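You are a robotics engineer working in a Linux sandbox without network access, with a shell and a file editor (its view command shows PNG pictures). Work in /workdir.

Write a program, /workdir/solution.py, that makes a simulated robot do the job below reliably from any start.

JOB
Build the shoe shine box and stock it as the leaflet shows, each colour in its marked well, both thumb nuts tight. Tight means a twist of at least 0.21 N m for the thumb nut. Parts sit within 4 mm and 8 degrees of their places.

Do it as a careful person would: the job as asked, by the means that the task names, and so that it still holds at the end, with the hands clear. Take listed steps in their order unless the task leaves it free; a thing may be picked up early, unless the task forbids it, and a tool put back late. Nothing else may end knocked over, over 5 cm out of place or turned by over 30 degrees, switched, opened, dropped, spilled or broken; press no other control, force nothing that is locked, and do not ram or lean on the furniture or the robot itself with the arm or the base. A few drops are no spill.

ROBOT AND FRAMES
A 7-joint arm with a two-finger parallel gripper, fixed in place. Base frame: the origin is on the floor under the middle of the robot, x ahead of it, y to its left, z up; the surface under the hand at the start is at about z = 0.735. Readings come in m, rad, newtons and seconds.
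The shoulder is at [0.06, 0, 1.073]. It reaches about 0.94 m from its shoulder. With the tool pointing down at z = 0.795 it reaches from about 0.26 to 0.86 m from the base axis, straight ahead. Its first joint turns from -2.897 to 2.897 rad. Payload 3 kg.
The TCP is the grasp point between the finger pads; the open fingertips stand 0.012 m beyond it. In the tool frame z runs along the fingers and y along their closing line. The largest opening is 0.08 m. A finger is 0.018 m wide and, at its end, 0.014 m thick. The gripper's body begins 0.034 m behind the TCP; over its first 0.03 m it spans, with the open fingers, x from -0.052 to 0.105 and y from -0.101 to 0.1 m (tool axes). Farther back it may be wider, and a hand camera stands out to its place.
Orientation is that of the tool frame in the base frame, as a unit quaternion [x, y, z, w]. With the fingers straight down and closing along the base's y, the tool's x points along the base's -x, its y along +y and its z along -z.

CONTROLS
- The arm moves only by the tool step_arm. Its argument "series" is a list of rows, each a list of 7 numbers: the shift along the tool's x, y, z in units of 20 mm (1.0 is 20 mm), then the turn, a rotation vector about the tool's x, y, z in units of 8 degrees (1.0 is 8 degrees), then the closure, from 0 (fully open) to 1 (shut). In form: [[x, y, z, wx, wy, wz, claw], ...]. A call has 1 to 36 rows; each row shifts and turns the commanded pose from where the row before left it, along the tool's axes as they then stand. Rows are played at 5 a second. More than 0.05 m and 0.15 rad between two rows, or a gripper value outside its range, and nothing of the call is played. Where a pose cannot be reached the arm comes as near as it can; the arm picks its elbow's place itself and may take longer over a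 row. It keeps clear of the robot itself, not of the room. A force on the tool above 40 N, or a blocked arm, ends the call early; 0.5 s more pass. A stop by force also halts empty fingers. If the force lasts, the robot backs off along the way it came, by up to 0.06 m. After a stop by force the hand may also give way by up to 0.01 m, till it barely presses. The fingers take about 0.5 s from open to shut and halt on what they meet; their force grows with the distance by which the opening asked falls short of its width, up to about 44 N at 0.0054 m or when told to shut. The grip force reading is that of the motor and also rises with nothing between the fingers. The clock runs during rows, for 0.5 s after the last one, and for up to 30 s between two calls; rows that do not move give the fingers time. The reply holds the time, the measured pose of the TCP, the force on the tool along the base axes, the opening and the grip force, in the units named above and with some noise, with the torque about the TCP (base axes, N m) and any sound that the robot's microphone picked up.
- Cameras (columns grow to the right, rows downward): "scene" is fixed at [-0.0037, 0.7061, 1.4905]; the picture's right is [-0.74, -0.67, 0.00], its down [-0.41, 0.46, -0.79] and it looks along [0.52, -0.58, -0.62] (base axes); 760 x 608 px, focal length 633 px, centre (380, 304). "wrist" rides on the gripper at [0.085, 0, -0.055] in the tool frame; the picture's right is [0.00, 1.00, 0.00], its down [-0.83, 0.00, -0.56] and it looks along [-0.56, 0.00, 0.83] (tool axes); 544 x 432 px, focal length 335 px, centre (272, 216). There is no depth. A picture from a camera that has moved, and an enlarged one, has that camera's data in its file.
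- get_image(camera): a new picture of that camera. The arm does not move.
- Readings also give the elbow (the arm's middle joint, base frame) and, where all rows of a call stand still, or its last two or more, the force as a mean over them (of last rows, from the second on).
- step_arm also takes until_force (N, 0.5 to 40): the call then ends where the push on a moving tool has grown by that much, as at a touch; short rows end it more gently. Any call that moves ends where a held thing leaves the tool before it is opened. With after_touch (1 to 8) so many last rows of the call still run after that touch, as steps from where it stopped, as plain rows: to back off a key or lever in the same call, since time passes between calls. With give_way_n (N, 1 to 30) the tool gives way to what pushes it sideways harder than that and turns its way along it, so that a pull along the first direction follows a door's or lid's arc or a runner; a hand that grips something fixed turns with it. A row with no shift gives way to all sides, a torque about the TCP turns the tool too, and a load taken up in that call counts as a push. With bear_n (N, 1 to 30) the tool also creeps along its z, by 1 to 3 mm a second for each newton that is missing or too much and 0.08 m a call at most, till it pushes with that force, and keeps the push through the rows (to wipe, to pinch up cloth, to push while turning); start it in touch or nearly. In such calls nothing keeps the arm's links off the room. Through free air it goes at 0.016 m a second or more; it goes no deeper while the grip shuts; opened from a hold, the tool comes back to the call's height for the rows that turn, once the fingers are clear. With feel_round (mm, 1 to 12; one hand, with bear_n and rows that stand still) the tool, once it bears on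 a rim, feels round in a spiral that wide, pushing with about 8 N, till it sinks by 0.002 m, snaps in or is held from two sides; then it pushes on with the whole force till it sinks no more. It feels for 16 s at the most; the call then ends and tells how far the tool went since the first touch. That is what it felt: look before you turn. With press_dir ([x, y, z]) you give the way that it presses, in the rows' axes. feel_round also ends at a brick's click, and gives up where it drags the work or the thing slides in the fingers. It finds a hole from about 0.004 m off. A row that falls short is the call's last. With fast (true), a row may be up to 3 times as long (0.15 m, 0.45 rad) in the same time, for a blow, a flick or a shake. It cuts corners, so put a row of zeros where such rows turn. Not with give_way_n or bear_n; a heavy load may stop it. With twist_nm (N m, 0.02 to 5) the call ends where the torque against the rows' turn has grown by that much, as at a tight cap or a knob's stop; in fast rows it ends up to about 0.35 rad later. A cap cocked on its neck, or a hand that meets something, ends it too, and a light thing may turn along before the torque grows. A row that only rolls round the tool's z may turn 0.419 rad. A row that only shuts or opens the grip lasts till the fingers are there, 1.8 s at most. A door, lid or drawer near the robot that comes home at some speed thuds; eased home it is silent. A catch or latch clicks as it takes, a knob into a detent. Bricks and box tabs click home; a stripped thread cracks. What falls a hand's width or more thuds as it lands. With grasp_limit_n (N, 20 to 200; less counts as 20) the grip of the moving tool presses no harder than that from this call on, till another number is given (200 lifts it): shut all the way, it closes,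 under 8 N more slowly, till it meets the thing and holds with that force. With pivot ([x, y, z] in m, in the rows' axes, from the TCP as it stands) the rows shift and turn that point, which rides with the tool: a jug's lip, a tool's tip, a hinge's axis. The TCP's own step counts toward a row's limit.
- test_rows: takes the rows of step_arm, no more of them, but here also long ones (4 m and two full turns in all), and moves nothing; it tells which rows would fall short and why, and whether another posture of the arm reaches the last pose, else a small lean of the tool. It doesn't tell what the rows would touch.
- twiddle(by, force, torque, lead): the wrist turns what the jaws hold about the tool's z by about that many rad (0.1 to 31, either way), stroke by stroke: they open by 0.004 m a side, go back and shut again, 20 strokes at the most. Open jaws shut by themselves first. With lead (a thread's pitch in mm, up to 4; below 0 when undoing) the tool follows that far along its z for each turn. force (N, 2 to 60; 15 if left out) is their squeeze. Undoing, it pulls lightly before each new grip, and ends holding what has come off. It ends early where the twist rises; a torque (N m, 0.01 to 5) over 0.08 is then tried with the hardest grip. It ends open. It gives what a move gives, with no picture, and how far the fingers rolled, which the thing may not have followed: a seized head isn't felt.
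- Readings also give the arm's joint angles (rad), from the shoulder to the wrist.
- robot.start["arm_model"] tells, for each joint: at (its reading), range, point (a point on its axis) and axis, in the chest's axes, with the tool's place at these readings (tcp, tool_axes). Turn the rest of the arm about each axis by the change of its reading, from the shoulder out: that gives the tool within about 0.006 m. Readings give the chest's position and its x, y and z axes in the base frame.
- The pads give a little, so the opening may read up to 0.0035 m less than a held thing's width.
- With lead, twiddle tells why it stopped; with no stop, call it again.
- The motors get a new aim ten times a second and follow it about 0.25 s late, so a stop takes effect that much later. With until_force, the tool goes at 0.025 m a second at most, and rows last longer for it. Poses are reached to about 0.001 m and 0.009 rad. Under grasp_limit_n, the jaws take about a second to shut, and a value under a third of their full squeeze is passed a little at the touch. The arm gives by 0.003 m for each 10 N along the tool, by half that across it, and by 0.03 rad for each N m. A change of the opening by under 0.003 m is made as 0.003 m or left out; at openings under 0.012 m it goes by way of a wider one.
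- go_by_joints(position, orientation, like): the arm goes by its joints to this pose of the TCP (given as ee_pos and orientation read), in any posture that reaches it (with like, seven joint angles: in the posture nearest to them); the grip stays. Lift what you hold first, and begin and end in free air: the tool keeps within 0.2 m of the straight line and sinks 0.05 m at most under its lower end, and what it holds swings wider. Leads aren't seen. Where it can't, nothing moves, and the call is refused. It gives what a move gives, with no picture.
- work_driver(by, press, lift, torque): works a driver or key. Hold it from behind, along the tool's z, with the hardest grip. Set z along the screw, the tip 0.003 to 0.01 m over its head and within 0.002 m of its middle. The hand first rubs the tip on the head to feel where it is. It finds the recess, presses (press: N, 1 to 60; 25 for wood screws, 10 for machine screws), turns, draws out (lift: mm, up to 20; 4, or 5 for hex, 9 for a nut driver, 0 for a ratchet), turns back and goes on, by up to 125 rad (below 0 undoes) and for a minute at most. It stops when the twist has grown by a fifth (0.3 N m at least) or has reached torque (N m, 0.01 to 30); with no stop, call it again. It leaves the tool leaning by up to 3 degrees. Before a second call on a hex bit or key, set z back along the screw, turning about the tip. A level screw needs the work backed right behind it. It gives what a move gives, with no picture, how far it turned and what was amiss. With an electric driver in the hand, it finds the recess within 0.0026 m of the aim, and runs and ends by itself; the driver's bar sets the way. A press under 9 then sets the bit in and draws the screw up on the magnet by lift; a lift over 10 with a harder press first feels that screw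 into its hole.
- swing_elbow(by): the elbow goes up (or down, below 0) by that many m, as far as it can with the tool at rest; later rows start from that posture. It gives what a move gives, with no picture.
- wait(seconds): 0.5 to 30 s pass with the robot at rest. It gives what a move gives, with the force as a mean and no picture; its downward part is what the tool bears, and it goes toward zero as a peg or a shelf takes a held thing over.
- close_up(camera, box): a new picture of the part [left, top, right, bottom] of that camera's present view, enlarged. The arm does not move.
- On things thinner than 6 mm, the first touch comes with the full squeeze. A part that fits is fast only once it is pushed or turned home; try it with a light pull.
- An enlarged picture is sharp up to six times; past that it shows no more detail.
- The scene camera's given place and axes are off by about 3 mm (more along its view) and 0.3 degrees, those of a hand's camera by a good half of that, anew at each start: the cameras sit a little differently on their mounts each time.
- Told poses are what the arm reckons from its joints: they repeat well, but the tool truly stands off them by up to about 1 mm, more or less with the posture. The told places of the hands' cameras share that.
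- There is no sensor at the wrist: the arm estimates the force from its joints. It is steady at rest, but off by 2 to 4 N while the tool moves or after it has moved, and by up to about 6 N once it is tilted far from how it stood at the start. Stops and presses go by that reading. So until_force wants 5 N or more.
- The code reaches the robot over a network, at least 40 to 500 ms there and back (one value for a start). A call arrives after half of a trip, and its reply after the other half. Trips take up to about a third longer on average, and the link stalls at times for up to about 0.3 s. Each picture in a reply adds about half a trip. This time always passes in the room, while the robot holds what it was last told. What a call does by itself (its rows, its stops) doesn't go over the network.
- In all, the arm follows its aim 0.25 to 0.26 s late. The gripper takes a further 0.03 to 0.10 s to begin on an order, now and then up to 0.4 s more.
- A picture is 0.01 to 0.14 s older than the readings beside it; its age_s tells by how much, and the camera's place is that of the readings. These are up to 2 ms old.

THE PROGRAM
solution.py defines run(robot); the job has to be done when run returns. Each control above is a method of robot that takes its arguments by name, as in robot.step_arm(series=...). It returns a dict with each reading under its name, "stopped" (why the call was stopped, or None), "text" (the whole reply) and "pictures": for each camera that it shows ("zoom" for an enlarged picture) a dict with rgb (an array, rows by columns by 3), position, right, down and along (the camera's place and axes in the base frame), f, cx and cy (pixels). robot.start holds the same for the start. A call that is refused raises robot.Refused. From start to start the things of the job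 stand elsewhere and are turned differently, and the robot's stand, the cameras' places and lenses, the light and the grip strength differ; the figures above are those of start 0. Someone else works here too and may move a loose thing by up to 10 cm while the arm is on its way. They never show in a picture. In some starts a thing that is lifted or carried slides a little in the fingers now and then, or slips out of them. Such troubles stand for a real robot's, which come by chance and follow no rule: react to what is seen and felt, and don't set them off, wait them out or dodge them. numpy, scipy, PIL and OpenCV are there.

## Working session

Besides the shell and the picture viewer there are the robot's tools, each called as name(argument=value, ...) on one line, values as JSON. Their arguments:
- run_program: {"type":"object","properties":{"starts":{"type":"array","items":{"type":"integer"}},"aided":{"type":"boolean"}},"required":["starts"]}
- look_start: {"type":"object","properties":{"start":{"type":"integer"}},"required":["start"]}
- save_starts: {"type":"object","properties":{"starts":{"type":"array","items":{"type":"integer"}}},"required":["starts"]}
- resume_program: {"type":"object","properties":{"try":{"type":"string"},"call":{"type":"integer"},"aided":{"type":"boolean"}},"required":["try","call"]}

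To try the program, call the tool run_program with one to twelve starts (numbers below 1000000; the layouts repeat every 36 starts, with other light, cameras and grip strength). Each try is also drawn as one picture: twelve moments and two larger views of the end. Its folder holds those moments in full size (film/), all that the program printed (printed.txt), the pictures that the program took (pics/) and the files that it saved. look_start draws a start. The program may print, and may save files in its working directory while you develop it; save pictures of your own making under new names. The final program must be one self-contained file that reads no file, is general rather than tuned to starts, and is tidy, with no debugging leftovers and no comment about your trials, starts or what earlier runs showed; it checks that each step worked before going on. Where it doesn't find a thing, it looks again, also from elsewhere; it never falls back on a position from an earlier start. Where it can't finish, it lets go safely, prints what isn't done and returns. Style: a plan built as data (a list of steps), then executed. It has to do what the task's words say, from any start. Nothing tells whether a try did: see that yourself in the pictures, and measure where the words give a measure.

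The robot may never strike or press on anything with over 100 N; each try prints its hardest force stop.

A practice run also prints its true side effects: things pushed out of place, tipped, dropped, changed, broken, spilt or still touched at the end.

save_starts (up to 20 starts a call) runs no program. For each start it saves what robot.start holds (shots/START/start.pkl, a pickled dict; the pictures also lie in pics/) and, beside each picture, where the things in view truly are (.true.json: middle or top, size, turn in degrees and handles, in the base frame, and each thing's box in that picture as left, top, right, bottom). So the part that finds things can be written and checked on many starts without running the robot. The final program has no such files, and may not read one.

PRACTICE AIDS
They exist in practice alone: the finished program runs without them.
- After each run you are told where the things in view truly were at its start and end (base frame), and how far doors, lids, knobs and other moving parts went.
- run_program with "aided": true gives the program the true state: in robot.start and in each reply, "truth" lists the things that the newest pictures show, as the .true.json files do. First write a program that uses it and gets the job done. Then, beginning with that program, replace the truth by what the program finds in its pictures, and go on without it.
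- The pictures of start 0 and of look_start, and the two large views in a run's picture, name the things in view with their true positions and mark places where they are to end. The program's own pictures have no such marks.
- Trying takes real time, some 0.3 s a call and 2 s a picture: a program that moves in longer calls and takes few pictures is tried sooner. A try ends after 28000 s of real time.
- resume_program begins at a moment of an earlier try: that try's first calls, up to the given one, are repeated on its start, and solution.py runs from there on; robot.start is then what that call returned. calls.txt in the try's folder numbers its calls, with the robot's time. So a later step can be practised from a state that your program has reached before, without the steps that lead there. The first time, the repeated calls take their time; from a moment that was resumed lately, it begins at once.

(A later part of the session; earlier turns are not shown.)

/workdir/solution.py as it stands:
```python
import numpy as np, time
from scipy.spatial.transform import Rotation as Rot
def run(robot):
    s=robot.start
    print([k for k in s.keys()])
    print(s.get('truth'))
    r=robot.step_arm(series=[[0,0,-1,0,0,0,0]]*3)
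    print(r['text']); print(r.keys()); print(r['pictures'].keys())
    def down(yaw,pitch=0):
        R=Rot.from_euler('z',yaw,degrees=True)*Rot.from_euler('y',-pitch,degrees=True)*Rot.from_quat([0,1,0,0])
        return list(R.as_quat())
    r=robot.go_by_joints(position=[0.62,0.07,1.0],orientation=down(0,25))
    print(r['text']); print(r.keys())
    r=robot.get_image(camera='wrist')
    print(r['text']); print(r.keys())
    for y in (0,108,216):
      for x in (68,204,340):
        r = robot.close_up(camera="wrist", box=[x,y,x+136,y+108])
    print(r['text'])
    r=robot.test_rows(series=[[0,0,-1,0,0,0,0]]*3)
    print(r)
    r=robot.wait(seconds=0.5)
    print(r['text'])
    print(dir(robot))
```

```bash
cd /workdir; cut -c1-600 runs/004_start0/printed.txt | head -80; ls runs/004_start0/pics; cat runs/004_start0/calls.txt
```

```text
['stopped', 'text', 'time_s', 'ee_pos', 'orientation', 'ft_force', 'moment', 'finger_gap', 'grip_force', 'joint angles', 'elbow', 'chest position', 'chest axes', 'truth', 'pictures', 'arm_model']
[{'name': 'shine box base', 'centre': [0.553, 0.07, 0.818], 'size': [0.32, 0.18, 0.167], 'yaw': -81.0, 'tilt': 0, 'foot_top_z': [0.735, 0.902]}, {'name': 'green end panel', 'centre': [0.473, 0.499, 0.805], 'size': [0.137, 0.008, 0.125], 'yaw': 0.0, 'tilt': 0, 'foot_top_z': [0.743, 0.868]}, {'name': 'red side panel', 'centre': [0.553, 0.342, 0.769], 'size': [0.278, 0.014, 0.052], 'yaw': 0.0, 'tilt': 0, 'foot_top_z': [0.743, 0.795]}, {'name': 'green end panel', 'centre': [0.631, 0.5, 0.805], 'size': [0.137, 0.008, 0.125], 'yaw': 0.0, 'tilt': 0, 'foot_top_z': [0.743, 0.868]}, {'name': 'red side p
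time_s: 1.2
ee_pos: [0.3799, -0.1095, 1.0977]
orientation: [0.0, 1.0, 0.0, 0.001]
ft_force: [0.8, 2.0, 1.4]
moment: [-0.16, 0.03, -0.1]
finger_gap: 0.08
grip_force: 0.0
joint angles: [-0.302, -0.691, -0.024, 2.637, -0.016, 1.194, -0.314]
elbow: [-0.0718, 0.0389, 1.3691]
joints allow a turn about the tool's z of: [3.316, -4.363]
chest position: [0.0001, -0.0001, 1.073]
chest axes: [[1.0, 0.0, -0.0001], [0.0, 1.0, 0.0], [0.0001, 0.0, 1.0]]
dict_keys(['stopped', 'text', 'time_s', 'ee_pos', 'orientation', 'ft_force', 'moment', 'finger_gap', 'grip_force', 'joint angles', 'elbow', "joints allow a turn about the tool's z of", 'chest position', 'chest axes', 'truth', 'pictures'])
dict_keys([])
time_s: 3.3
ee_pos: [0.6203, 0.0701, 1.0003]
orientation: [0.001, 0.976, -0.001, 0.216]
ft_force: [1.5, -0.6, 1.8]
moment: [0.18, 0.25, -0.07]
finger_gap: 0.08
grip_force: 0.0
joint angles: [0.044, 0.007, 0.072, 2.421, -0.185, 0.284, 0.284]
elbow: [0.1439, 0.0099, 1.388]
chest position: [0.0001, 0.0, 1.073]
chest axes: [[1.0, 0.0001, 0.0], [-0.0001, 1.0, 0.0], [0.0, 0.0, 1.0]]
dict_keys(['stopped', 'text', 'time_s', 'ee_pos', 'orientation', 'ft_force', 'moment', 'finger_gap', 'grip_force', 'joint angles', 'elbow', 'chest position', 'chest axes', 'truth', 'pictures'])
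taken
dict_keys(['stopped', 'text', 'taken', 'truth', 'pictures'])
4.00 times; it has an f, cx and cy of its own
{'stopped': None, 'text': 'every row is in reach', 'every row is in reach': '', 'truth': [{'name': 'shine box base', 'centre': [0.553, 0.07, 0.818], 'size': [0.32, 0.18, 0.167], 'yaw': -81.0, 'tilt': 0, 'foot_top_z': [0.735, 0.902]}, {'name': 'green end panel', 'centre': [0.473, 0.499, 0.805], 'size': [0.137, 0.008, 0.125], 'yaw': 0.0, 'tilt': 0, 'foot_top_z': [0.743, 0.868]}, {'name': 'red side panel', 'centre': [0.553, 0.342, 0.769], 'size': [0.278, 0.014, 0.052], 'yaw': 0.0, 'tilt': 0, 'foot_top_z': [0.743, 0.795]}, {'name': 'green end panel', 'centre': [0.631, 0.5, 0.805], 'size': [0.137, 
time_s: 7.3
ee_pos: [0.6202, 0.07, 1.0001]
orientation: [0.001, 0.976, 0.0, 0.217]
ft_force: [1.4, -0.6, 1.8]
mean force: [1.4, -0.6, 1.85]
moment: [0.14, 0.14, -0.03]
finger_gap: 0.08
grip_force: 0.0
joint angles: [0.044, 0.007, 0.072, 2.421, -0.182, 0.283, 0.279]
elbow: [0.1439, 0.0099, 1.388]
chest position: [-0.0, -0.0001, 1.073]
chest axes: [[1.0, 0.0, 0.0], [0.0, 1.0, 0.0], [0.0, 0.0, 1.0]]
['Refused', '__class__', '__delattr__', '__dict__', '__dir__', '__doc__', '__eq__', '__firstlineno__', '__format__', '__ge__', '__getattr__', '__getattribute__', '__getstate__', '__gt__', '__hash__', '__init__', '__init_subclass__', '__le__', '__lt__', '__module__', '__ne__', '__new__', '__reduce__', '__reduce_ex__', '__repr__', '__setattr__', '__sizeof__', '__static_attributes__', '__str__', '__subclasshook__', '__weakref__', '_answer', '_n', 'start']
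000_scene.json
000_scene.png
000_wrist.json
000_wrist.png
003_wrist.json
003_wrist.png
004_zoom.json
004_zoom.png
005_zoom.json
005_zoom.png
006_zoom.json
006_zoom.png
007_zoom.json
007_zoom.png
008_zoom.json
008_zoom.png
009_zoom.json
009_zoom.png
011_zoom.json
011_zoom.png
012_zoom.json
012_zoom.png
013_zoom.json
013_zoom.png
1 1.2 s step_arm
2 3.3 s go_by_joints
3 3.5 s get_image
4 3.8 s close_up
5 4.0 s close_up
6 4.3 s close_up
7 4.5 s close_up
8 4.8 s close_up
9 5.1 s close_up
10 5.3 s close_up
11 5.6 s close_up
12 5.9 s close_up
13 6.1 s test_rows
14 7.3 s wait
```

View /workdir/runs/004_start0/film.png

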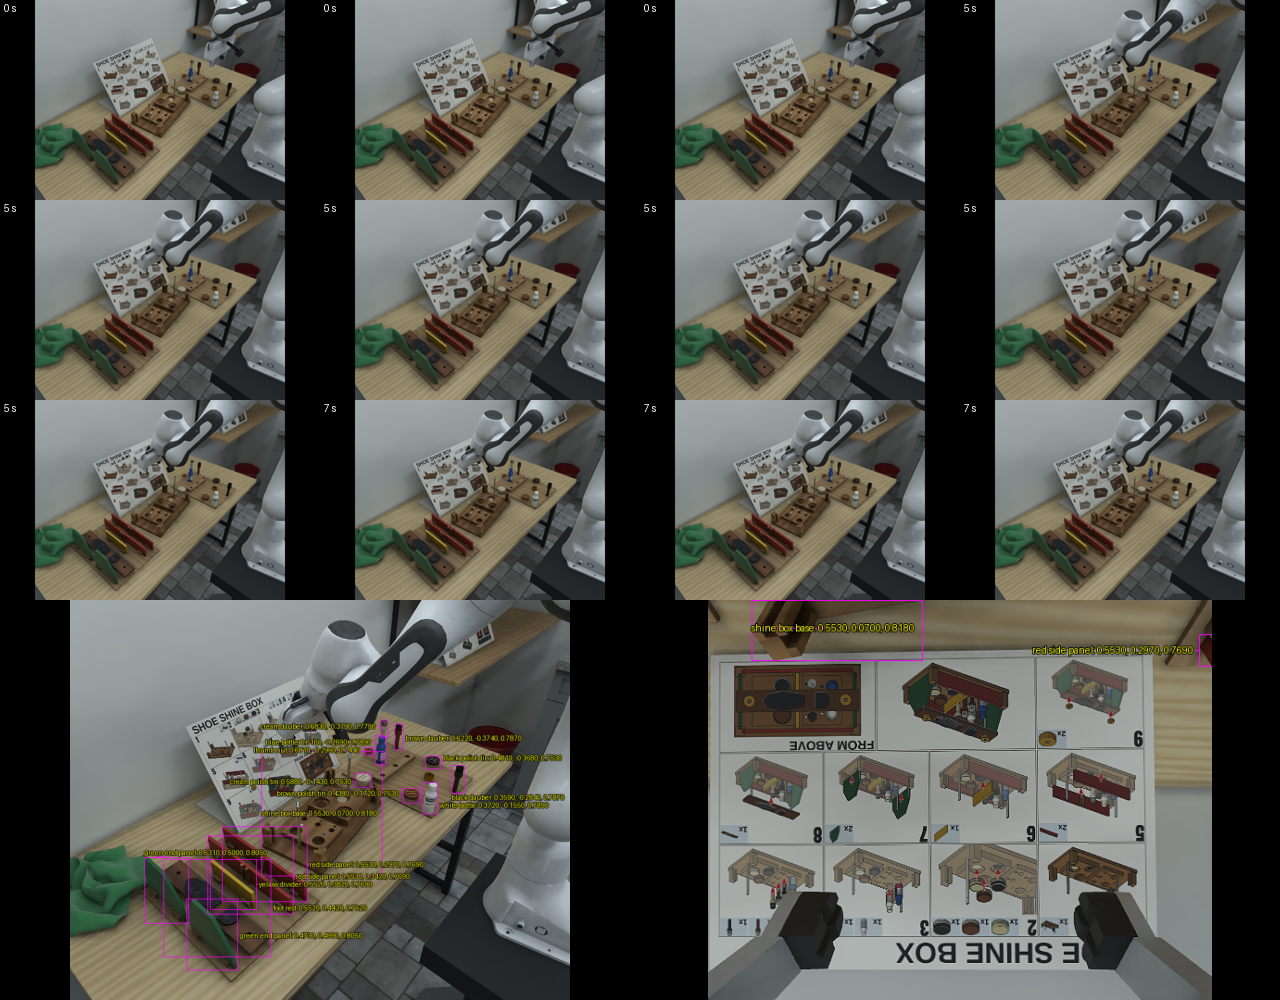

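```bash
cd /workdir; python3 - <<'EOF'
from PIL import Image
import os
M=Image.new('RGB',(544*3,432*3))
for j in range(9):
    f=f'runs/004_start0/pics/{j+4:03d}_zoom.png'
    if not os.path.exists(f): f=f'runs/004_start0/pics/{j+5:03d}_zoom.png'; 
fs=sorted(x for x in os.listdir('runs/004_start0/pics') if x.endswith('zoom.png'))
for j,f in enumerate(fs):
    M.paste(Image.open('runs/004_start0/pics/'+f),((j%3)*544,(j//3)*432))
M=M.crop((0,200,1632,1296)).rotate(180)
M.save('/tmp/a.jpg',quality=92)
EOF
```

```text
(no output)
```

View /tmp/a.jpg

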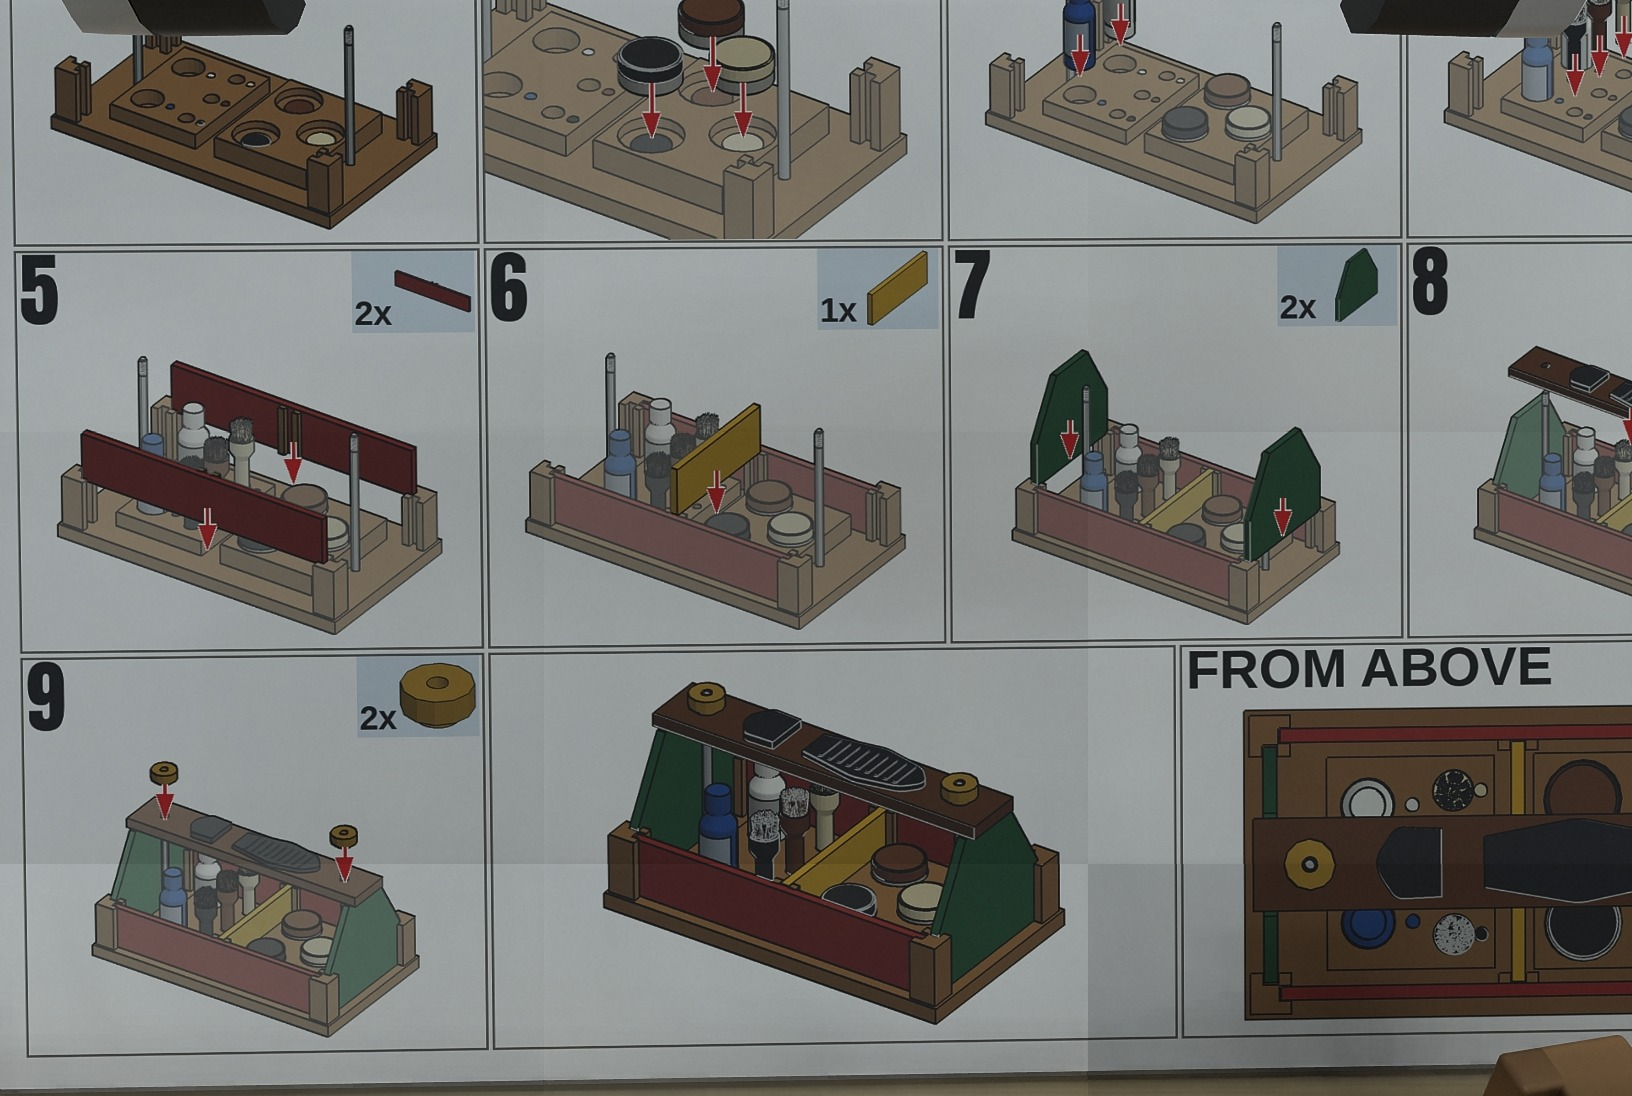

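```bash
cd /workdir; python3 - <<'EOF'
import json,pickle,numpy as np
from scipy.spatial.transform import Rotation as Rot
np.set_printoptions(precision=4,suppress=True,linewidth=200)
for i in range(0,36,2):
    s=pickle.load(open(f'shots/{i}/start.pkl','rb'))
    w=s['pictures']['wrist']; sc=s['pictures']['scene']
    R=Rot.from_quat(s['orientation']).as_matrix()
    print(i,R.T@(w['position']-s['ee_pos']),R.T@w['along'],R.T@w['right'],w['f'],w['rgb'].shape,sc['f'],sc['position'],s['arm_model']['point'][0],s['chest position'],s['orientation'])
t=[]
for i in range(36):
    T=json.load(open(f'shots/{i}/pics/000_scene.true.json'))['things']
    r=[np.hypot(x['centre'][0]-0.06,x['centre'][1]) for x in T]
    print(i,[(x['name'],round(a,2)) for x,a in zip(T,r) if a>0.74 or a<0.33], len([x for x in T if x['name']=='thumb nut']))
EOF
python3 -c "import cv2,scipy,numpy;print(cv2.__version__,scipy.__version__,numpy.__version__)"; which gcc cc g++
```

```text
0 [ 0.0856 -0.0001 -0.0552] [-0.5623 -0.0001  0.8269] [-0.0016  1.     -0.001 ] 335.3 (432, 544, 3) 633.4 [-0.0037  0.7061  1.4905] [0.06, 0.0, 0.0] [-0.0, -0.0001, 1.073] [0.0, 1.0, 0.0, 0.0]
2 [ 0.0842  0.0004 -0.0552] [-0.5611 -0.0006  0.8277] [-0.0006  1.      0.0001] 335.3 (432, 544, 3) 518.0 [-0.1016  0.5978  1.6228] [0.06, 0.0, 0.0] [0.0001, -0.0, 1.0729] [0.0, 1.0, 0.0, 0.0]
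4 [ 0.0852 -0.0006 -0.0551] [-0.5611 -0.0016  0.8277] [-0.0006  1.      0.0014] 335.3 (432, 544, 3) 616.5 [0.047  0.3391 1.8701] [0.06, 0.0, 0.0] [-0.0, 0.0001, 1.073] [0.0, 1.0, 0.0, 0.0]
6 [ 0.0856  0.0002 -0.0556] [-0.5628 -0.0015  0.8266] [-0.0004  1.      0.0016] 335.3 (432, 544, 3) 835.2 [ 0.2925 -0.2099  2.1707] [0.06, 0.0, 0.0] [-0.0, -0.0001, 1.0728] [0.0, 1.0, 0.0, 0.0]
8 [ 0.0848 -0.0007 -0.0555] [-0.5606  0.0016  0.828 ] [ 0.0011  1.     -0.0012] 335.3 (432, 544, 3) 529.9 [0.0139 0.5624 1.8192] [0.06, 0.0, 0.0] [0.0, -0.0, 1.073] [0.0, 1.0, 0.0, 0.0]
10 [ 0.0857 -0.0005 -0.0554] [-0.563  -0.0007  0.8265] [-0.0002  1.      0.0007] 335.3 (432, 544, 3) 528.8 [0.3574 0.0943 1.8773] [0.06, 0.0, 0.0] [-0.0, -0.0001, 1.0731] [-0.001, 1.0, 0.001, -0.001]
12 [ 0.086  -0.0003 -0.055 ] [-0.5622  0.0008  0.827 ] [ 0.0011  1.     -0.0003] 335.3 (432, 544, 3) 692.5 [ 0.4196 -0.4215  1.5711] [0.06, 0.0, 0.0] [-0.0001, -0.0, 1.073] [0.001, 1.0, 0.0, 0.0]
14 [ 0.0858 -0.0006 -0.0554] [-0.5625 -0.0011  0.8269] [-0.0008  1.      0.0008] 335.3 (432, 544, 3) 518.4 [0.2854 0.1389 1.8905] [0.06, 0.0, 0.0] [-0.0001, -0.0001, 1.0731] [0.0, 1.0, 0.0, 0.0]
16 [ 0.0853 -0.0007 -0.0554] [-0.5628  0.0001  0.8266] [0.0002 1.     0.    ] 335.3 (432, 544, 3) 629.3 [0.2555 0.2743 1.8803] [0.06, 0.0, 0.0] [0.0001, -0.0001, 1.073] [0.0, 1.0, 0.0, 0.0]
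18 [ 0.0857 -0.0007 -0.0552] [-0.562  -0.0013  0.8271] [0.0005 1.     0.0018] 335.3 (432, 544, 3) 465.7 [0.4382 0.1274 1.8396] [0.06, 0.0, 0.0] [0.0, -0.0001, 1.0728] [0.0, 1.0, 0.0, 0.0]
20 [ 0.0851  0.0011 -0.0552] [-0.5619 -0.0006  0.8272] [-0.0019  1.     -0.0006] 335.3 (432, 544, 3) 679.7 [0.3235 0.0067 1.8607] [0.06, 0.0, 0.0] [-0.0001, -0.0001, 1.073] [0.0, 1.0, 0.0, 0.0]
22 [ 0.0846 -0.0011 -0.0555] [-0.5638 -0.0016  0.8259] [-0.0016  1.      0.0008] 335.3 (432, 544, 3) 832.1 [0.109  0.0151 2.1925] [0.06, 0.0, 0.0] [-0.0002, 0.0, 1.073] [0.0, 1.0, 0.0, 0.0]
24 [ 0.0844 -0.0004 -0.0551] [-0.5634 -0.0005  0.8262] [-0.0013  1.     -0.0003] 335.3 (432, 544, 3) 532.0 [ 0.4444 -0.0893  1.8449] [0.06, 0.0, 0.0] [-0.0001, 0.0, 1.0729] [0.0, 1.0, 0.0, 0.0]
26 [ 0.0847  0.0007 -0.055 ] [-0.5616  0.0003  0.8275] [0.0013 1.     0.0005] 335.3 (432, 544, 3) 568.7 [-0.2599  0.6621  1.5397] [0.06, 0.0, 0.0] [0.0001, -0.0001, 1.0731] [0.0, 1.0, 0.0, 0.0]
28 [ 0.0852  0.0005 -0.0553] [-0.5615 -0.0001  0.8275] [0.0014 1.     0.0011] 335.3 (432, 544, 3) 788.5 [ 0.907  -0.6938  1.6981] [0.06, 0.0, 0.0] [0.0, 0.0001, 1.0731] [0.0, 1.0, 0.0, 0.0]
30 [ 0.0843  0.0003 -0.0553] [-0.5631  0.0007  0.8264] [0.0016 1.     0.0004] 335.3 (432, 544, 3) 592.0 [0.3162 0.0971 1.8685] [0.06, 0.0, 0.0] [-0.0002, -0.0001, 1.0728] [0.002, 1.0, 0.0, 0.0]
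32 [ 0.0845  0.0002 -0.0553] [-0.5633  0.001   0.8263] [-0.0002  1.     -0.0013] 335.3 (432, 544, 3) 740.6 [-0.4589  0.6575  1.8945] [0.06, 0.0, 0.0] [-0.0, 0.0, 1.073] [0.0, 1.0, 0.0, -0.001]
34 [ 0.0855  0.0008 -0.0554] [-0.562  -0.0007  0.8272] [-0.0018  1.     -0.0003] 335.3 (432, 544, 3) 609.2 [0.003  0.3376 1.8256] [0.06, 0.0, 0.0] [-0.0, -0.0001, 1.0729] [-0.002, 1.0, 0.0, 0.0]
0 [('green end panel', np.float64(0.76))] 1
1 [('green end panel', np.float64(0.75)), ('green end panel', np.float64(0.86)), ('foot rest', np.float64(0.76)), ('cream dauber', np.float64(0.74)), ('white bottle', np.float64(0.8))] 1
2 [('green end panel', np.float64(0.76)), ('black polish tin', np.float64(0.79)), ('brown polish tin', np.float64(0.79)), ('cream dauber', np.float64(0.82))] 1
3 [('green end panel', np.float64(0.77)), ('brown dauber', np.float64(0.81)), ('cream dauber', np.float64(0.82)), ('white bottle', np.float64(0.79))] 1
4 [('green end panel', np.float64(0.87)), ('foot rest', np.float64(0.77)), ('brown dauber', np.float64(0.79)), ('cream dauber', np.float64(0.79)), ('blue bottle', np.float64(0.79)), ('thumb nut', np.float64(0.88))] 1
5 [] 1
6 [('cream dauber', np.float64(0.78)), ('white bottle', np.float64(0.85))] 1
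7 [('green end panel', np.float64(0.76)), ('brown dauber', np.float64(0.86)), ('white bottle', np.float64(0.78)), ('thumb nut', np.float64(0.81))] 1
8 [('green end panel', np.float64(0.83)), ('black dauber', np.float64(0.79)), ('white bottle', np.float64(0.76))] 1
9 [('green end panel', np.float64(0.8)), ('black dauber', np.float64(0.85)), ('brown dauber', np.float64(0.75)), ('white bottle', np.float64(0.81))] 1
10 [('cream polish tin', np.float64(0.77))] 1
11 [('green end panel', np.float64(0.74))] 1
12 [('green end panel', np.float64(0.8)), ('cream polish tin', np.float64(0.77))] 1
13 [('black polish tin', np.float64(0.78)), ('black dauber', np.float64(0.84)), ('brown dauber', np.float64(0.83)), ('white bottle', np.float64(0.78))] 1
14 [('brown dauber', np.float64(0.84))] 1
15 [('cream dauber', np.float64(0.74))] 1
16 [('green end panel', np.float64(0.82)), ('black polish tin', np.float64(0.77)), ('cream polish tin', np.float64(0.75)), ('white bottle', np.float64(0.75))] 1
17 [('cream dauber', np.float64(0.79)), ('thumb nut', np.float64(0.76))] 1
18 [('green end panel', np.float64(0.87)), ('yellow divider', np.float64(0.74)), ('foot rest', np.float64(0.77)), ('brown polish tin', np.float64(0.74)), ('brown dauber', np.float64(0.8)), ('blue bottle', np.float64(0.8))] 1
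19 [('green end panel', np.float64(0.8)), ('cream polish tin', np.float64(0.86)), ('cream dauber', np.float64(0.8)), ('blue bottle', np.float64(0.79))] 1
20 [('brown dauber', np.float64(0.76)), ('white bottle', np.float64(0.89))] 1
21 [('black polish tin', np.float64(0.75)), ('brown polish tin', np.float64(0.83)), ('cream polish tin', np.float64(0.75)), ('cream dauber', np.float64(0.86))] 1
22 [('green end panel', np.float64(0.77)), ('cream dauber', np.float64(0.79)), ('white bottle', np.float64(0.84)), ('thumb nut', np.float64(0.83))] 1
23 [('green end panel', np.float64(0.82)), ('white bottle', np.float64(0.82)), ('thumb nut', np.float64(0.79))] 1
24 [('blue bottle', np.float64(0.75))] 1
25 [('green end panel', np.float64(0.76)), ('brown polish tin', np.float64(0.76)), ('blue bottle', np.float64(0.75)), ('thumb nut', np.float64(0.76))] 1
26 [('cream dauber', np.float64(0.75)), ('blue bottle', np.float64(0.78)), ('white bottle', np.float64(0.77))] 1
27 [('green end panel', np.float64(0.82)), ('black dauber', np.float64(0.78)), ('brown dauber', np.float64(0.84))] 1
28 [('green end panel', np.float64(0.77)), ('black dauber', np.float64(0.87)), ('brown polish tin', np.float64(0.79)), ('white bottle', np.float64(0.77)), ('thumb nut', np.float64(0.8))] 1
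29 [('green end panel', np.float64(0.82)), ('cream dauber', np.float64(0.75))] 1
30 [('green end panel', np.float64(0.76)), ('black polish tin', np.float64(0.77)), ('brown dauber', np.float64(0.84)), ('blue bottle', np.float64(0.82))] 1
31 [('green end panel', np.float64(0.82)), ('white bottle', np.float64(0.74)), ('thumb nut', np.float64(0.75))] 1
32 [('green end panel', np.float64(0.82)), ('blue bottle', np.float64(0.77)), ('white bottle', np.float64(0.74))] 1
33 [('green end panel', np.float64(0.74)), ('black polish tin', np.float64(0.74)), ('black dauber', np.float64(0.81)), ('brown dauber', np.float64(0.87))] 1
34 [('green end panel', np.float64(0.75)), ('black polish tin', np.float64(0.76))] 1
35 [('green end panel', np.float64(0.74)), ('brown dauber', np.float64(0.77)), ('blue bottle', np.float64(0.76)), ('thumb nut', np.float64(0.87))] 1
4.12.0 1.16.1 2.3.5which: no gcc in (/usr/local/sbin:/usr/local/bin:/usr/sbin:/usr/bin:/sbin:/bin)
which: no cc in (/usr/local/sbin:/usr/local/bin:/usr/sbin:/usr/bin:/sbin:/bin)
which: no g++ in (/usr/local/sbin:/usr/local/bin:/usr/sbin:/usr/bin:/sbin:/bin)
```

```bash
mkdir -p /workdir/dev && cd /workdir/dev && cat > kit.py <<'EOF'
import numpy as np, pickle, time
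from scipy.spatial.transform import Rotation as Rot
def rv(v): return Rot.from_rotvec(v).as_matrix()
def pose(p,R):
    T=np.eye(4); T[:3,:3]=R; T[:3,3]=p; return T
def tool(yaw,pitch=0,roll=0):
    """yaw: direction the camera looks toward (deg); pitch>0 leans the fingers toward that direction"""
    return (Rot.from_euler('z',yaw,degrees=True)*Rot.from_euler('y',-pitch,degrees=True)*Rot.from_euler('x',roll,degrees=True)*Rot.from_quat([0,1,0,0])).as_matrix()
CAMP=np.array([0.085,0,-0.055]); CAMA=np.array([-0.562,0,0.827])
def look(target,yaw,elev,dist):
    """tool pose whose camera looks at target; elev = angle of view from the vertical"""
    R=tool(yaw,elev-34.2)
    c=np.array(target)-dist*(R@CAMA)
    return pose(c-R@CAMP,R)
class Bot:
    def __init__(s,robot):
        s.r=robot; s.last=robot.start; s.claw=0; s.log=[]
    def T(s):
        return pose(s.last['ee_pos'],Rot.from_quat(s.last['orientation']).as_matrix())
    def go(s,T,like=None):
        kw={} if like is None else {'like':list(map(float,like))}
        s.last=s.r.go_by_joints(position=[float(x) for x in T[:3,3]],orientation=[float(x) for x in Rot.from_matrix(T[:3,:3]).as_quat()],**kw)
        return s.last
    def line(s,T,step=0.04,ang=0.14,**kw):
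        A=s.T()
        w=Rot.from_matrix(A[:3,:3].T@T[:3,:3]).as_rotvec(); d=T[:3,3]-A[:3,3]
        n=int(max(1,np.ceil(np.linalg.norm(d)/step),np.ceil(np.linalg.norm(w)/ang)))
        rows=[]
        for i in range(n):
            R=A[:3,:3]@rv(w*i/n)
            rows.append([*map(float,R.T@d/n/0.02),*map(float,w/n/np.radians(8)),s.claw])
        for k in range(0,n,36):
            s.last=s.r.step_arm(series=rows[k:k+36],**kw)
        return s.last
    def grip(s,c,n=2,**kw):
        s.claw=c; s.last=s.r.step_arm(series=[[0,0,0,0,0,0,c]]*n,**kw); return s.last
    def pic(s,cam='wrist',box=None,tag=''):
        r=s.r.get_image(camera=cam) if box is None else s.r.close_up(camera=cam,box=[int(b) for b in box])
        p=dict(list(r['pictures'].values())[0]); p['T']=s.T(); p['tag']=tag; p['q']=s.last['joint angles']; p['gap']=s.last['finger_gap']; p['truth']=r.get('truth')
        s.log.append(p); return p
    def save(s,name='log.pkl'):
        pickle.dump(s.log,open(name,'wb'))
def proj(p,X):
    d=np.asarray(X)-p['position']
    z=d@p['along']
    return np.stack([p['cx']+p['f']*(d@p['right'])/z,p['cy']+p['f']*(d@p['down'])/z],-1)
EOF
cat > e1.py <<'EOF'
def run(robot):
    b=Bot(robot)
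    c=np.array([0.553,0.07,0.765])
    t0=time.time()
    for yaw,el,d in ((9,0,0.33),(9,35,0.33),(99,35,0.33),(-81,35,0.33),(99,0,0.33),(-81,0,0.33),(-150,20,0.33)):
        T=look(c,yaw,el,d)
        try: b.go(T)
        except robot.Refused as e:
            print('refused',e); continue
        b.last=robot.wait(seconds=0.5)
        print(yaw,el,b.last['joint angles'],b.T()[:3,3]-T[:3,3],time.time()-t0)
        b.pic(tag=f'{yaw},{el}')
        for x in (90,272):
            for y in (70,216):
                b.pic(box=[x,y,x+182,y+145],tag='z')
    # gripper from the scene camera
    for yaw,pitch in ((0,0),(45,0),(-45,0),(-135,0),(135,0)):
        b.go(pose([0.40,0.30,1.02],tool(yaw,pitch)))
        uv=proj(robot.start['pictures']['scene'],[0.40,0.30,1.10])
        b.pic('scene',box=[uv[0]-150,uv[1]-120,uv[0]+150,uv[1]+120],tag='hand')
    b.save()
EOF
cat kit.py e1.py > ../solution.py
```

```text
(no output)
```

run_program(starts=[0])

```text
start 0: the program ran to its end; ended at 64 s after 59 calls; force stops 0; side effects: none; picture: runs/006_start0/film.png
truly, at the start (base frame, m): shine box base middle [0.553, 0.07, 0.818], turned -81.0 degrees; green end panel middle [0.473, 0.499, 0.805], turned 0.0 degrees; red side panel middle [0.553, 0.342, 0.769], turned 0.0 degrees; green end panel middle [0.631, 0.5, 0.805], turned 0.0 degrees; red side panel middle [0.553, 0.297, 0.769], turned 0.0 degrees; yellow divider middle [0.552, 0.382, 0.769], turned 0.0 degrees; foot rest middle [0.552, 0.442, 0.762], turned 0.0 degrees; black polish tin middle [0.481, -0.368, 0.753], turned 7.0 degrees; black dauber middle [0.359, -0.284, 0.787], turned 125.0 degrees; brown polish tin middle [0.438, -0.172, 0.753], turned -136.0 degrees; brown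 dauber middle [0.622, -0.374, 0.787], turned -113.0 degrees; cream polish tin middle [0.588, -0.143, 0.753], turned -94.0 degrees; cream dauber middle [0.683, -0.379, 0.779], turned 68.0 degrees; blue bottle middle [0.616, -0.269, 0.789], turned -69.0 degrees; white bottle middle [0.372, -0.155, 0.789], turned -127.0 degrees; thumb nut middle [0.681, -0.296, 0.744], turned 151.0 degrees
truly, at the end (base frame, m): shine box base middle [0.553, 0.07, 0.818], turned -81.0 degrees; green end panel middle [0.473, 0.499, 0.805], turned 0.0 degrees; red side panel middle [0.553, 0.342, 0.769], turned 0.0 degrees; green end panel middle [0.631, 0.5, 0.805], turned 0.0 degrees; red side panel middle [0.553, 0.297, 0.769], turned 0.0 degrees; yellow divider middle [0.552, 0.382, 0.769], turned 0.0 degrees; foot rest middle [0.552, 0.442, 0.762], turned 0.0 degrees; black polish tin middle [0.481, -0.368, 0.753], turned 7.0 degrees; black dauber middle [0.359, -0.284, 0.787], turned 125.0 degrees; brown polish tin middle [0.438, -0.172, 0.753], turned -136.0 degrees; cream polish tin middle [0.588, -0.143, 0.753], turned -94.0 degrees; white bottle middle [0.372, -0.155, 0.789], turned -127.0 degrees; thumb nut middle [0.448, -0.29, 0.751], turned 61.0 degrees; panel board middle [0.552, 0.397, 0.746], turned -90.0 degrees
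9 0 [0.169, 0.414, -0.028, 1.646, 0.0, 1.677, -0.016] [-0.00021006 -0.00036275 -0.00019602] 1.2986986637115479
9 35 [0.086, -0.34, 0.052, 2.691, 0.028, 0.777, -0.044] [ 0.00011854 -0.00041017 -0.00018612] 5.660181999206543
99 35 [-0.01, 0.009, -0.056, 2.306, 0.017, 0.834, -1.803] [-0.00018983  0.00011854 -0.00018612] 9.776532411575317
-81 35 [-1.318, -1.037, 1.463, 2.231, 1.066, 1.325, 1.04] [8.98261424e-05 2.81460671e-04 1.38816300e-05] 14.08630919456482
99 0 [0.229, 0.033, 0.173, 2.239, -0.651, 1.133, -0.962] [-0.00023725 -0.00031006 -0.00019602] 17.79496169090271
-81 0 [-0.035, 0.042, -0.087, 2.225, 0.639, 1.145, 0.941] [-6.27473853e-05 -3.89944362e-04 -9.60240792e-05] 21.039273023605347
-150 20 [1.768, -1.031, -1.457, 2.276, -1.176, 1.075, -2.761] [-0.0001493  -0.00036777  0.00040458] 25.338777542114258
```

```bash
cd /workdir; ls runs; d=$(ls -d runs/* | tail -1); ls $d; cat $d/printed.txt
```

```text
003_start0
004_start0
005_start13
006_start0
calls.txt
film
film.png
log.pkl
pics
printed.txt
solution.py
9 0 [0.169, 0.414, -0.028, 1.646, 0.0, 1.677, -0.016] [-0.00021006 -0.00036275 -0.00019602] 1.2986986637115479
9 35 [0.086, -0.34, 0.052, 2.691, 0.028, 0.777, -0.044] [ 0.00011854 -0.00041017 -0.00018612] 5.660181999206543
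99 35 [-0.01, 0.009, -0.056, 2.306, 0.017, 0.834, -1.803] [-0.00018983  0.00011854 -0.00018612] 9.776532411575317
-81 35 [-1.318, -1.037, 1.463, 2.231, 1.066, 1.325, 1.04] [8.98261424e-05 2.81460671e-04 1.38816300e-05] 14.08630919456482
99 0 [0.229, 0.033, 0.173, 2.239, -0.651, 1.133, -0.962] [-0.00023725 -0.00031006 -0.00019602] 17.79496169090271
-81 0 [-0.035, 0.042, -0.087, 2.225, 0.639, 1.145, 0.941] [-6.27473853e-05 -3.89944362e-04 -9.60240792e-05] 21.039273023605347
-150 20 [1.768, -1.031, -1.457, 2.276, -1.176, 1.075, -2.761] [-0.0001493  -0.00036777  0.00040458] 25.338777542114258
```

```bash
cd /workdir/dev; cat > viz.py <<'EOF'
import numpy as np, cv2, pickle
def sheet(ims,cols,path='/tmp/a.jpg',scale=1.0,labels=None):
    h=max(i.shape[0] for i in ims); w=max(i.shape[1] for i in ims)
    rows=(len(ims)+cols-1)//cols
    M=np.zeros((h*rows,w*cols,3),np.uint8)
    for k,i in enumerate(ims):
        i=np.ascontiguousarray(i if i.ndim==3 else np.dstack([i]*3)).copy()
        if labels: cv2.putText(i,str(labels[k]),(4,16),0,0.55,(255,255,0),1,cv2.LINE_AA)
        M[(k//cols)*h:(k//cols)*h+i.shape[0],(k%cols)*w:(k%cols)*w+i.shape[1]]=i
    if scale!=1: M=cv2.resize(M,None,fx=scale,fy=scale,interpolation=cv2.INTER_AREA)
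    cv2.imwrite(path,M[...,::-1],[cv2.IMWRITE_JPEG_QUALITY,90])
EOF
python3 - <<'EOF'
from viz import *
L=pickle.load(open('../runs/006_start0/log.pkl','rb'))
sheet([p['rgb'] for p in L if p['tag']=='hand'],3,scale=0.8)
sheet([p['rgb'] for p in L[1:5]],2,'/tmp/b.jpg')
EOF
```

```text
(no output)
```

View /tmp/a.jpg

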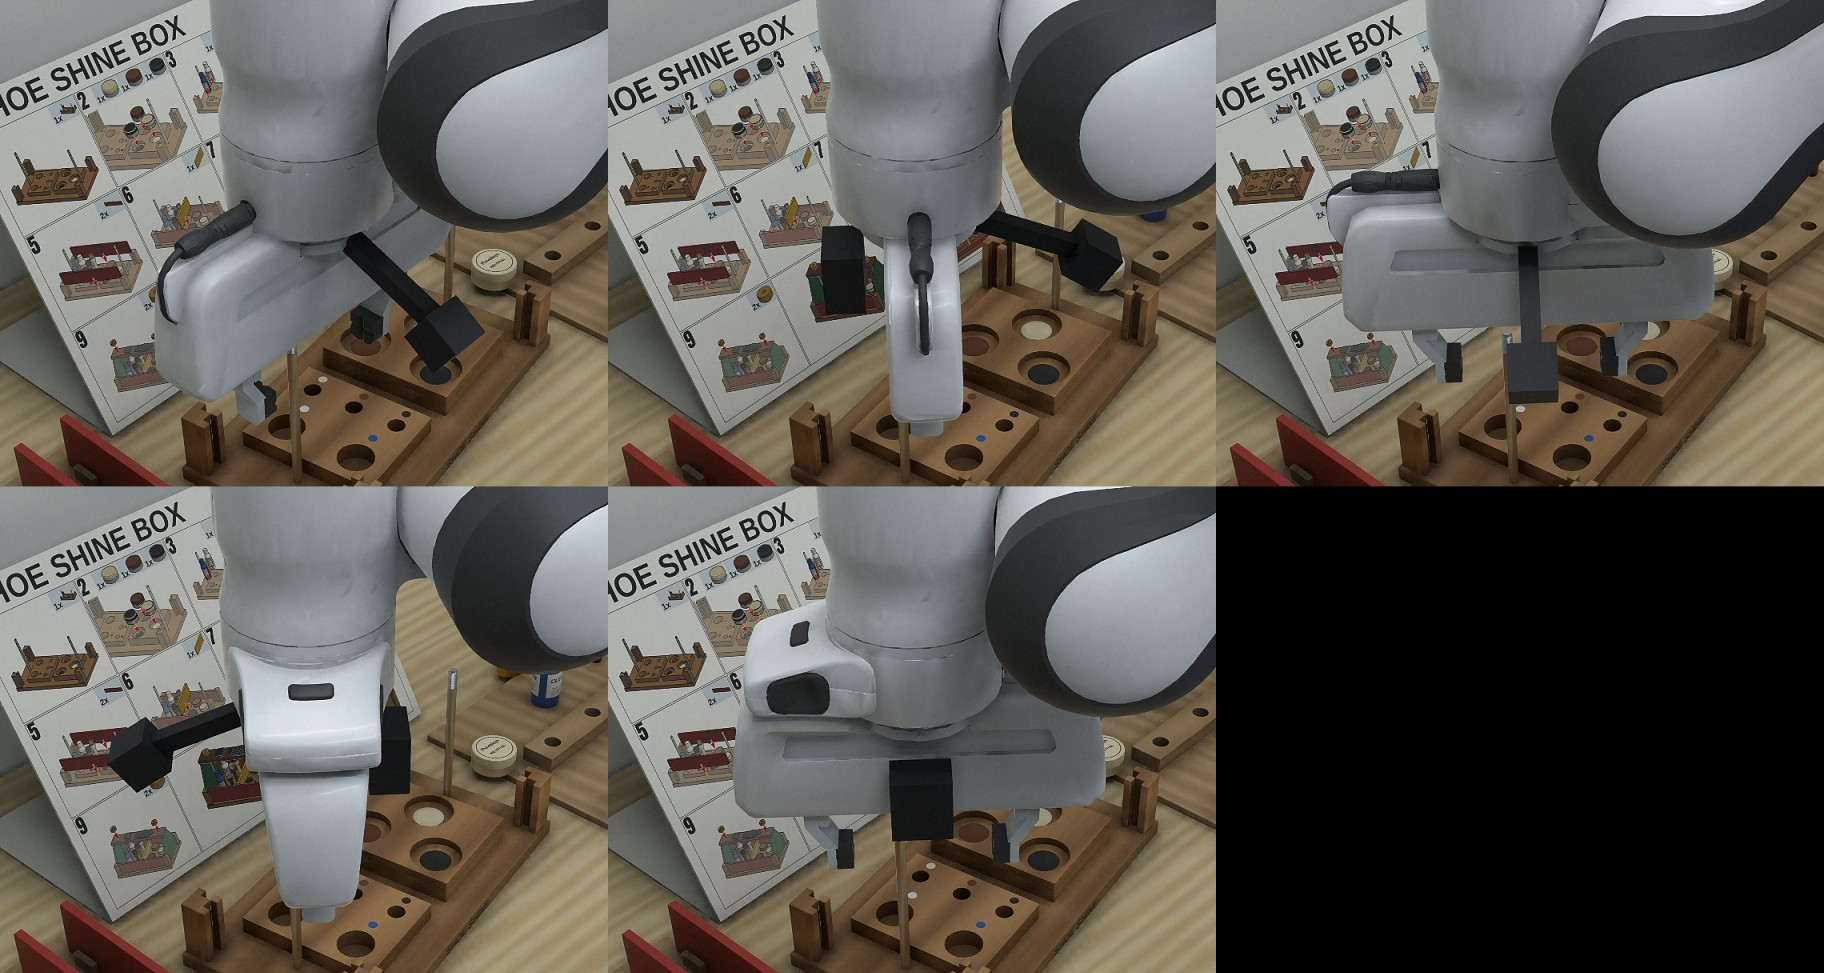

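View /tmp/b.jpg

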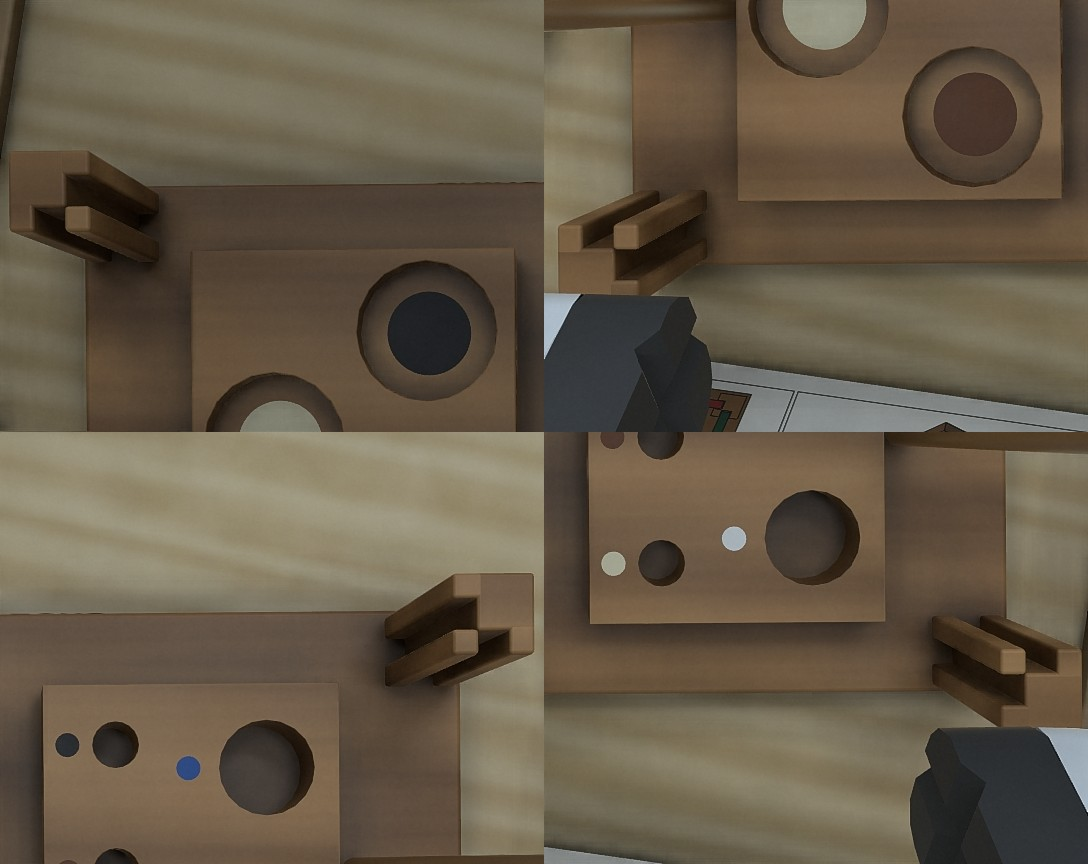

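```bash
cd /workdir/dev; cat > meas.py <<'EOF'
"""measuring tool: parametric edge fit with hand-eye correction"""
import numpy as np, cv2, pickle
from scipy.optimize import least_squares
from kit import *
from viz import *
def camT(p):
    R=np.stack([p['right'],p['down'],p['along']],1); u,_,vt=np.linalg.svd(R)
    return pose(p['position'],u@vt)
def projT(p,C,X):
    d=(X-C[:3,3])@C[:3,:3]
    return np.stack([p['cx']+p['f']*d[:,0]/d[:,2],p['cy']+p['f']*d[:,1]/d[:,2]],1)
def seg(a,b,n=8):
    a=np.array(a,float);b=np.array(b,float);t=np.linspace(.15,.85,n)[:,None]
    return a+(b-a)*t,np.tile((b-a)/np.linalg.norm(b-a),(n,1))
def circ(c,r,n=32):
    a=np.arange(n)*2*np.pi/n+0.07
    return np.array(c)+r*np.stack([np.cos(a),np.sin(a),0*a],1),np.stack([-np.sin(a),np.cos(a),0*a],1)
def hidden(c,X,boxes):
    d=X-c; h=np.zeros(len(X),bool)
    for lo,hi in boxes:
        with np.errstate(all='ignore'):
            t0=(np.array(lo)-c)/d; t1=(np.array(hi)-c)/d
        a=np.minimum(t0,t1).max(1); b=np.maximum(t0,t1).min(1)
        h|=(a<b)&(b>0)&((np.minimum(b,1)-a)*np.linalg.norm(d,axis=1)>0.0015)
    return h
def search(p,uv,nrm,reach,off=0.5):
    if 'F' not in p: p['F']=cv2.GaussianBlur(p['rgb'].astype(np.float32),(0,0),0.8)
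    s=np.arange(-reach-1,reach+1.01,0.5); tg=np.stack([-nrm[:,1],nrm[:,0]],1); pr=0
    for k in (-2,0,2):
        m=(uv[:,None]+nrm[:,None]*s[None,:,None]+k*tg[:,None]-off).astype(np.float32)
        pr=pr+cv2.remap(p['F'],m[...,0],m[...,1],cv2.INTER_LINEAR,borderMode=cv2.BORDER_REPLICATE)/3
    g=np.linalg.norm(pr[:,2:]-pr[:,:-2],axis=2); s=s[1:-1]
    i=np.clip((g*np.exp(-0.5*(s/reach)**2)).argmax(1),1,len(s)-2); r=np.arange(len(g))
    a,b,c=g[r,i-1],g[r,i],g[r,i+1]
    return s[i]+0.5*np.clip(0.5*(a-c)/np.minimum(a-2*b+c,-1e-6),-1,1),b
def fit(L,model,P0,fixed=(),reaches=(14,8,5,3,3),perview=0.0003,show=None,minst=2.0):
    P=dict(P0); 
    for k in ('cx','cy','cz','ca','cb','cc'): P.setdefault(k,0.)
    poses=sorted({tuple(np.round(p['T'][:3,3],3)) for p in L})
    for p in L: p['k']=poses.index(tuple(np.round(p['T'][:3,3],3))); p['C']=camT(p)
    for k in range(len(poses)):
        for a in 'xyz': P.setdefault(f'_{k}{a}',0.)
    names=[k for k in P if k not in fixed]
    def cams(P):
        D=pose([P['cx'],P['cy'],P['cz']],rv([P['ca'],P['cb'],P['cc']]))
        B=np.linalg.inv(pose([P['x'],P['y'],P['z']],rv([0,0,P['yaw']])))
        return [B@pose([P[f"_{p['k']}{a}"] for a in 'xyz'],np.eye(3))@p['C']@D for p in L]
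    for reach in reaches:
        obs=[]
        for p,C in zip(L,cams(P)):
            X,Tn,boxes=model(P,C[:3,3])
            uv=projT(p,C,X); t=projT(p,C,X+1e-4*Tn)-uv; t/=np.linalg.norm(t,axis=1)[:,None]+1e-12; n=np.stack([t[:,1],-t[:,0]],1)
            H,W=p['rgb'].shape[:2]
            ok=(uv>reach+3).all(1)&(uv[:,0]<W-reach-3)&(uv[:,1]<H-reach-3)&~hidden(C[:3,3],X,boxes)
            g=p['gap']/2; Ti=np.linalg.inv(p['T'])@p['C']@np.linalg.inv(C)
            ok&=~hidden(Ti[:3,:3]@C[:3,3]+Ti[:3,3],X@Ti[:3,:3].T+Ti[:3,3],[([-.012,g-.003,-.04],[.012,g+.025,.015]),([-.012,-g-.025,-.04],[.012,-g+.003,.015])])
            i=np.where(ok)[0]
            if len(i)==0: obs.append((i,uv[i],n[i],uv[i,0])); continue
            o,st=search(p,uv[i],n[i],reach); k=st>minst
            obs.append((i[k],(uv[i]+o[:,None]*n[i])[k],n[i][k],np.minimum(st[k]/8,1)))
        x0=np.array([P[k] for k in names])
        def res(x):
            Q=dict(P); Q.update(zip(names,x)); r=[]; cache={}
            for p,C,(i,q,n,w) in zip(L,cams(Q),obs):
                if p['k'] not in cache: cache[p['k']]=model(Q,C[:3,3])[0]
                r.append(((projT(p,C,cache[p['k']][i])-q)*n).sum(1)*w)
            r=np.concatenate(r); r=np.sign(r)*np.sqrt(np.log1p((r/(0.2*reach))**2))*0.2*reach
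            return np.concatenate([r,[Q[k]/perview*3 for k in names if k[0]=='_'],(x-x0)*100])
        s=least_squares(res,x0,x_scale=1e-3,max_nfev=8); P.update(zip(names,s.x))
        print(reach,len(s.fun),np.sqrt(np.mean(s.fun**2)))
    ims=[]
    for p,C,(i,q,n,w) in zip(L,cams(P),obs):
        im=p['rgb'].copy(); uv=projT(p,C,model(P,C[:3,3])[0][i])
        for u in uv: cv2.circle(im,(int((u[0]-.5)*16),int((u[1]-.5)*16)),16,(0,255,0),-1,cv2.LINE_AA,4)
        ims.append(im)
    return P,ims
def report(P):
    print(' '.join(f'{k}={v*1000:.2f}' for k,v in P.items()))
EOF
cat > mbase.py <<'EOF'
from meas import *
L=[p for p in pickle.load(open('../runs/006_start0/log.pkl','rb')) if p['tag']=='z']
def ortho(L,P,z,res=0.0003,ext=(0.17,0.1)):
    B=pose([P['x'],P['y'],P['z']],rv([0,0,P['yaw']]))
    u,v=np.meshgrid(np.arange(-ext[0],ext[0],res),np.arange(ext[1],-ext[1],-res))
    X=np.stack([u.ravel(),v.ravel(),0*u.ravel()+z],1)@B[:3,:3].T+B[:3,3]
    out=np.zeros(u.shape+(3,),np.uint8)
    for p in L:
        m=(projT(p,camT(p),X)-.5).reshape(u.shape+(2,)).astype(np.float32)
        cv2.remap(p['rgb'],m[...,0],m[...,1],cv2.INTER_LINEAR,out,cv2.BORDER_TRANSPARENT)
    return out
P=dict(x=0.553,y=0.07,z=0.735,yaw=np.radians(-81))
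if __name__=='__main__':
  from scipy.ndimage import uniform_filter
  O=[]
  zs=np.arange(0.004,0.08,0.001)
  for z in zs:
    a=[ortho(L[k:k+4],P,z,0.0005).astype(np.float32).mean(2) for k in (0,4,8,12)]
    a=[x-cv2.GaussianBlur(x,(0,0),3) for x in a]
    O.append(np.abs(np.array(a)-np.median(a,0)).mean(0))
  O=np.array(O)
  def best(u,v,w):
    i=int((0.1-v)/0.0005); j=int((u+0.17)/0.0005); w=int(w/0.0005)
    c=O[:,i-w:i+w,j-w:j+w].mean((1,2)); return zs[c.argmin()]
  print('dot',best(-0.058,-0.03,0.006),'black floor',best(0.037,-0.034,0.016),'post',best(-0.14,-0.07,0.008),'tinblock',best(0.112,0.058,0.005))
  cv2.imwrite('/tmp/a.jpg',ortho(L[:4],P,0.03)[...,::-1])
EOF
python3 mbase.py
```

```text
dot 0.019 black floor 0.004 post 0.004 tinblock 0.01
```

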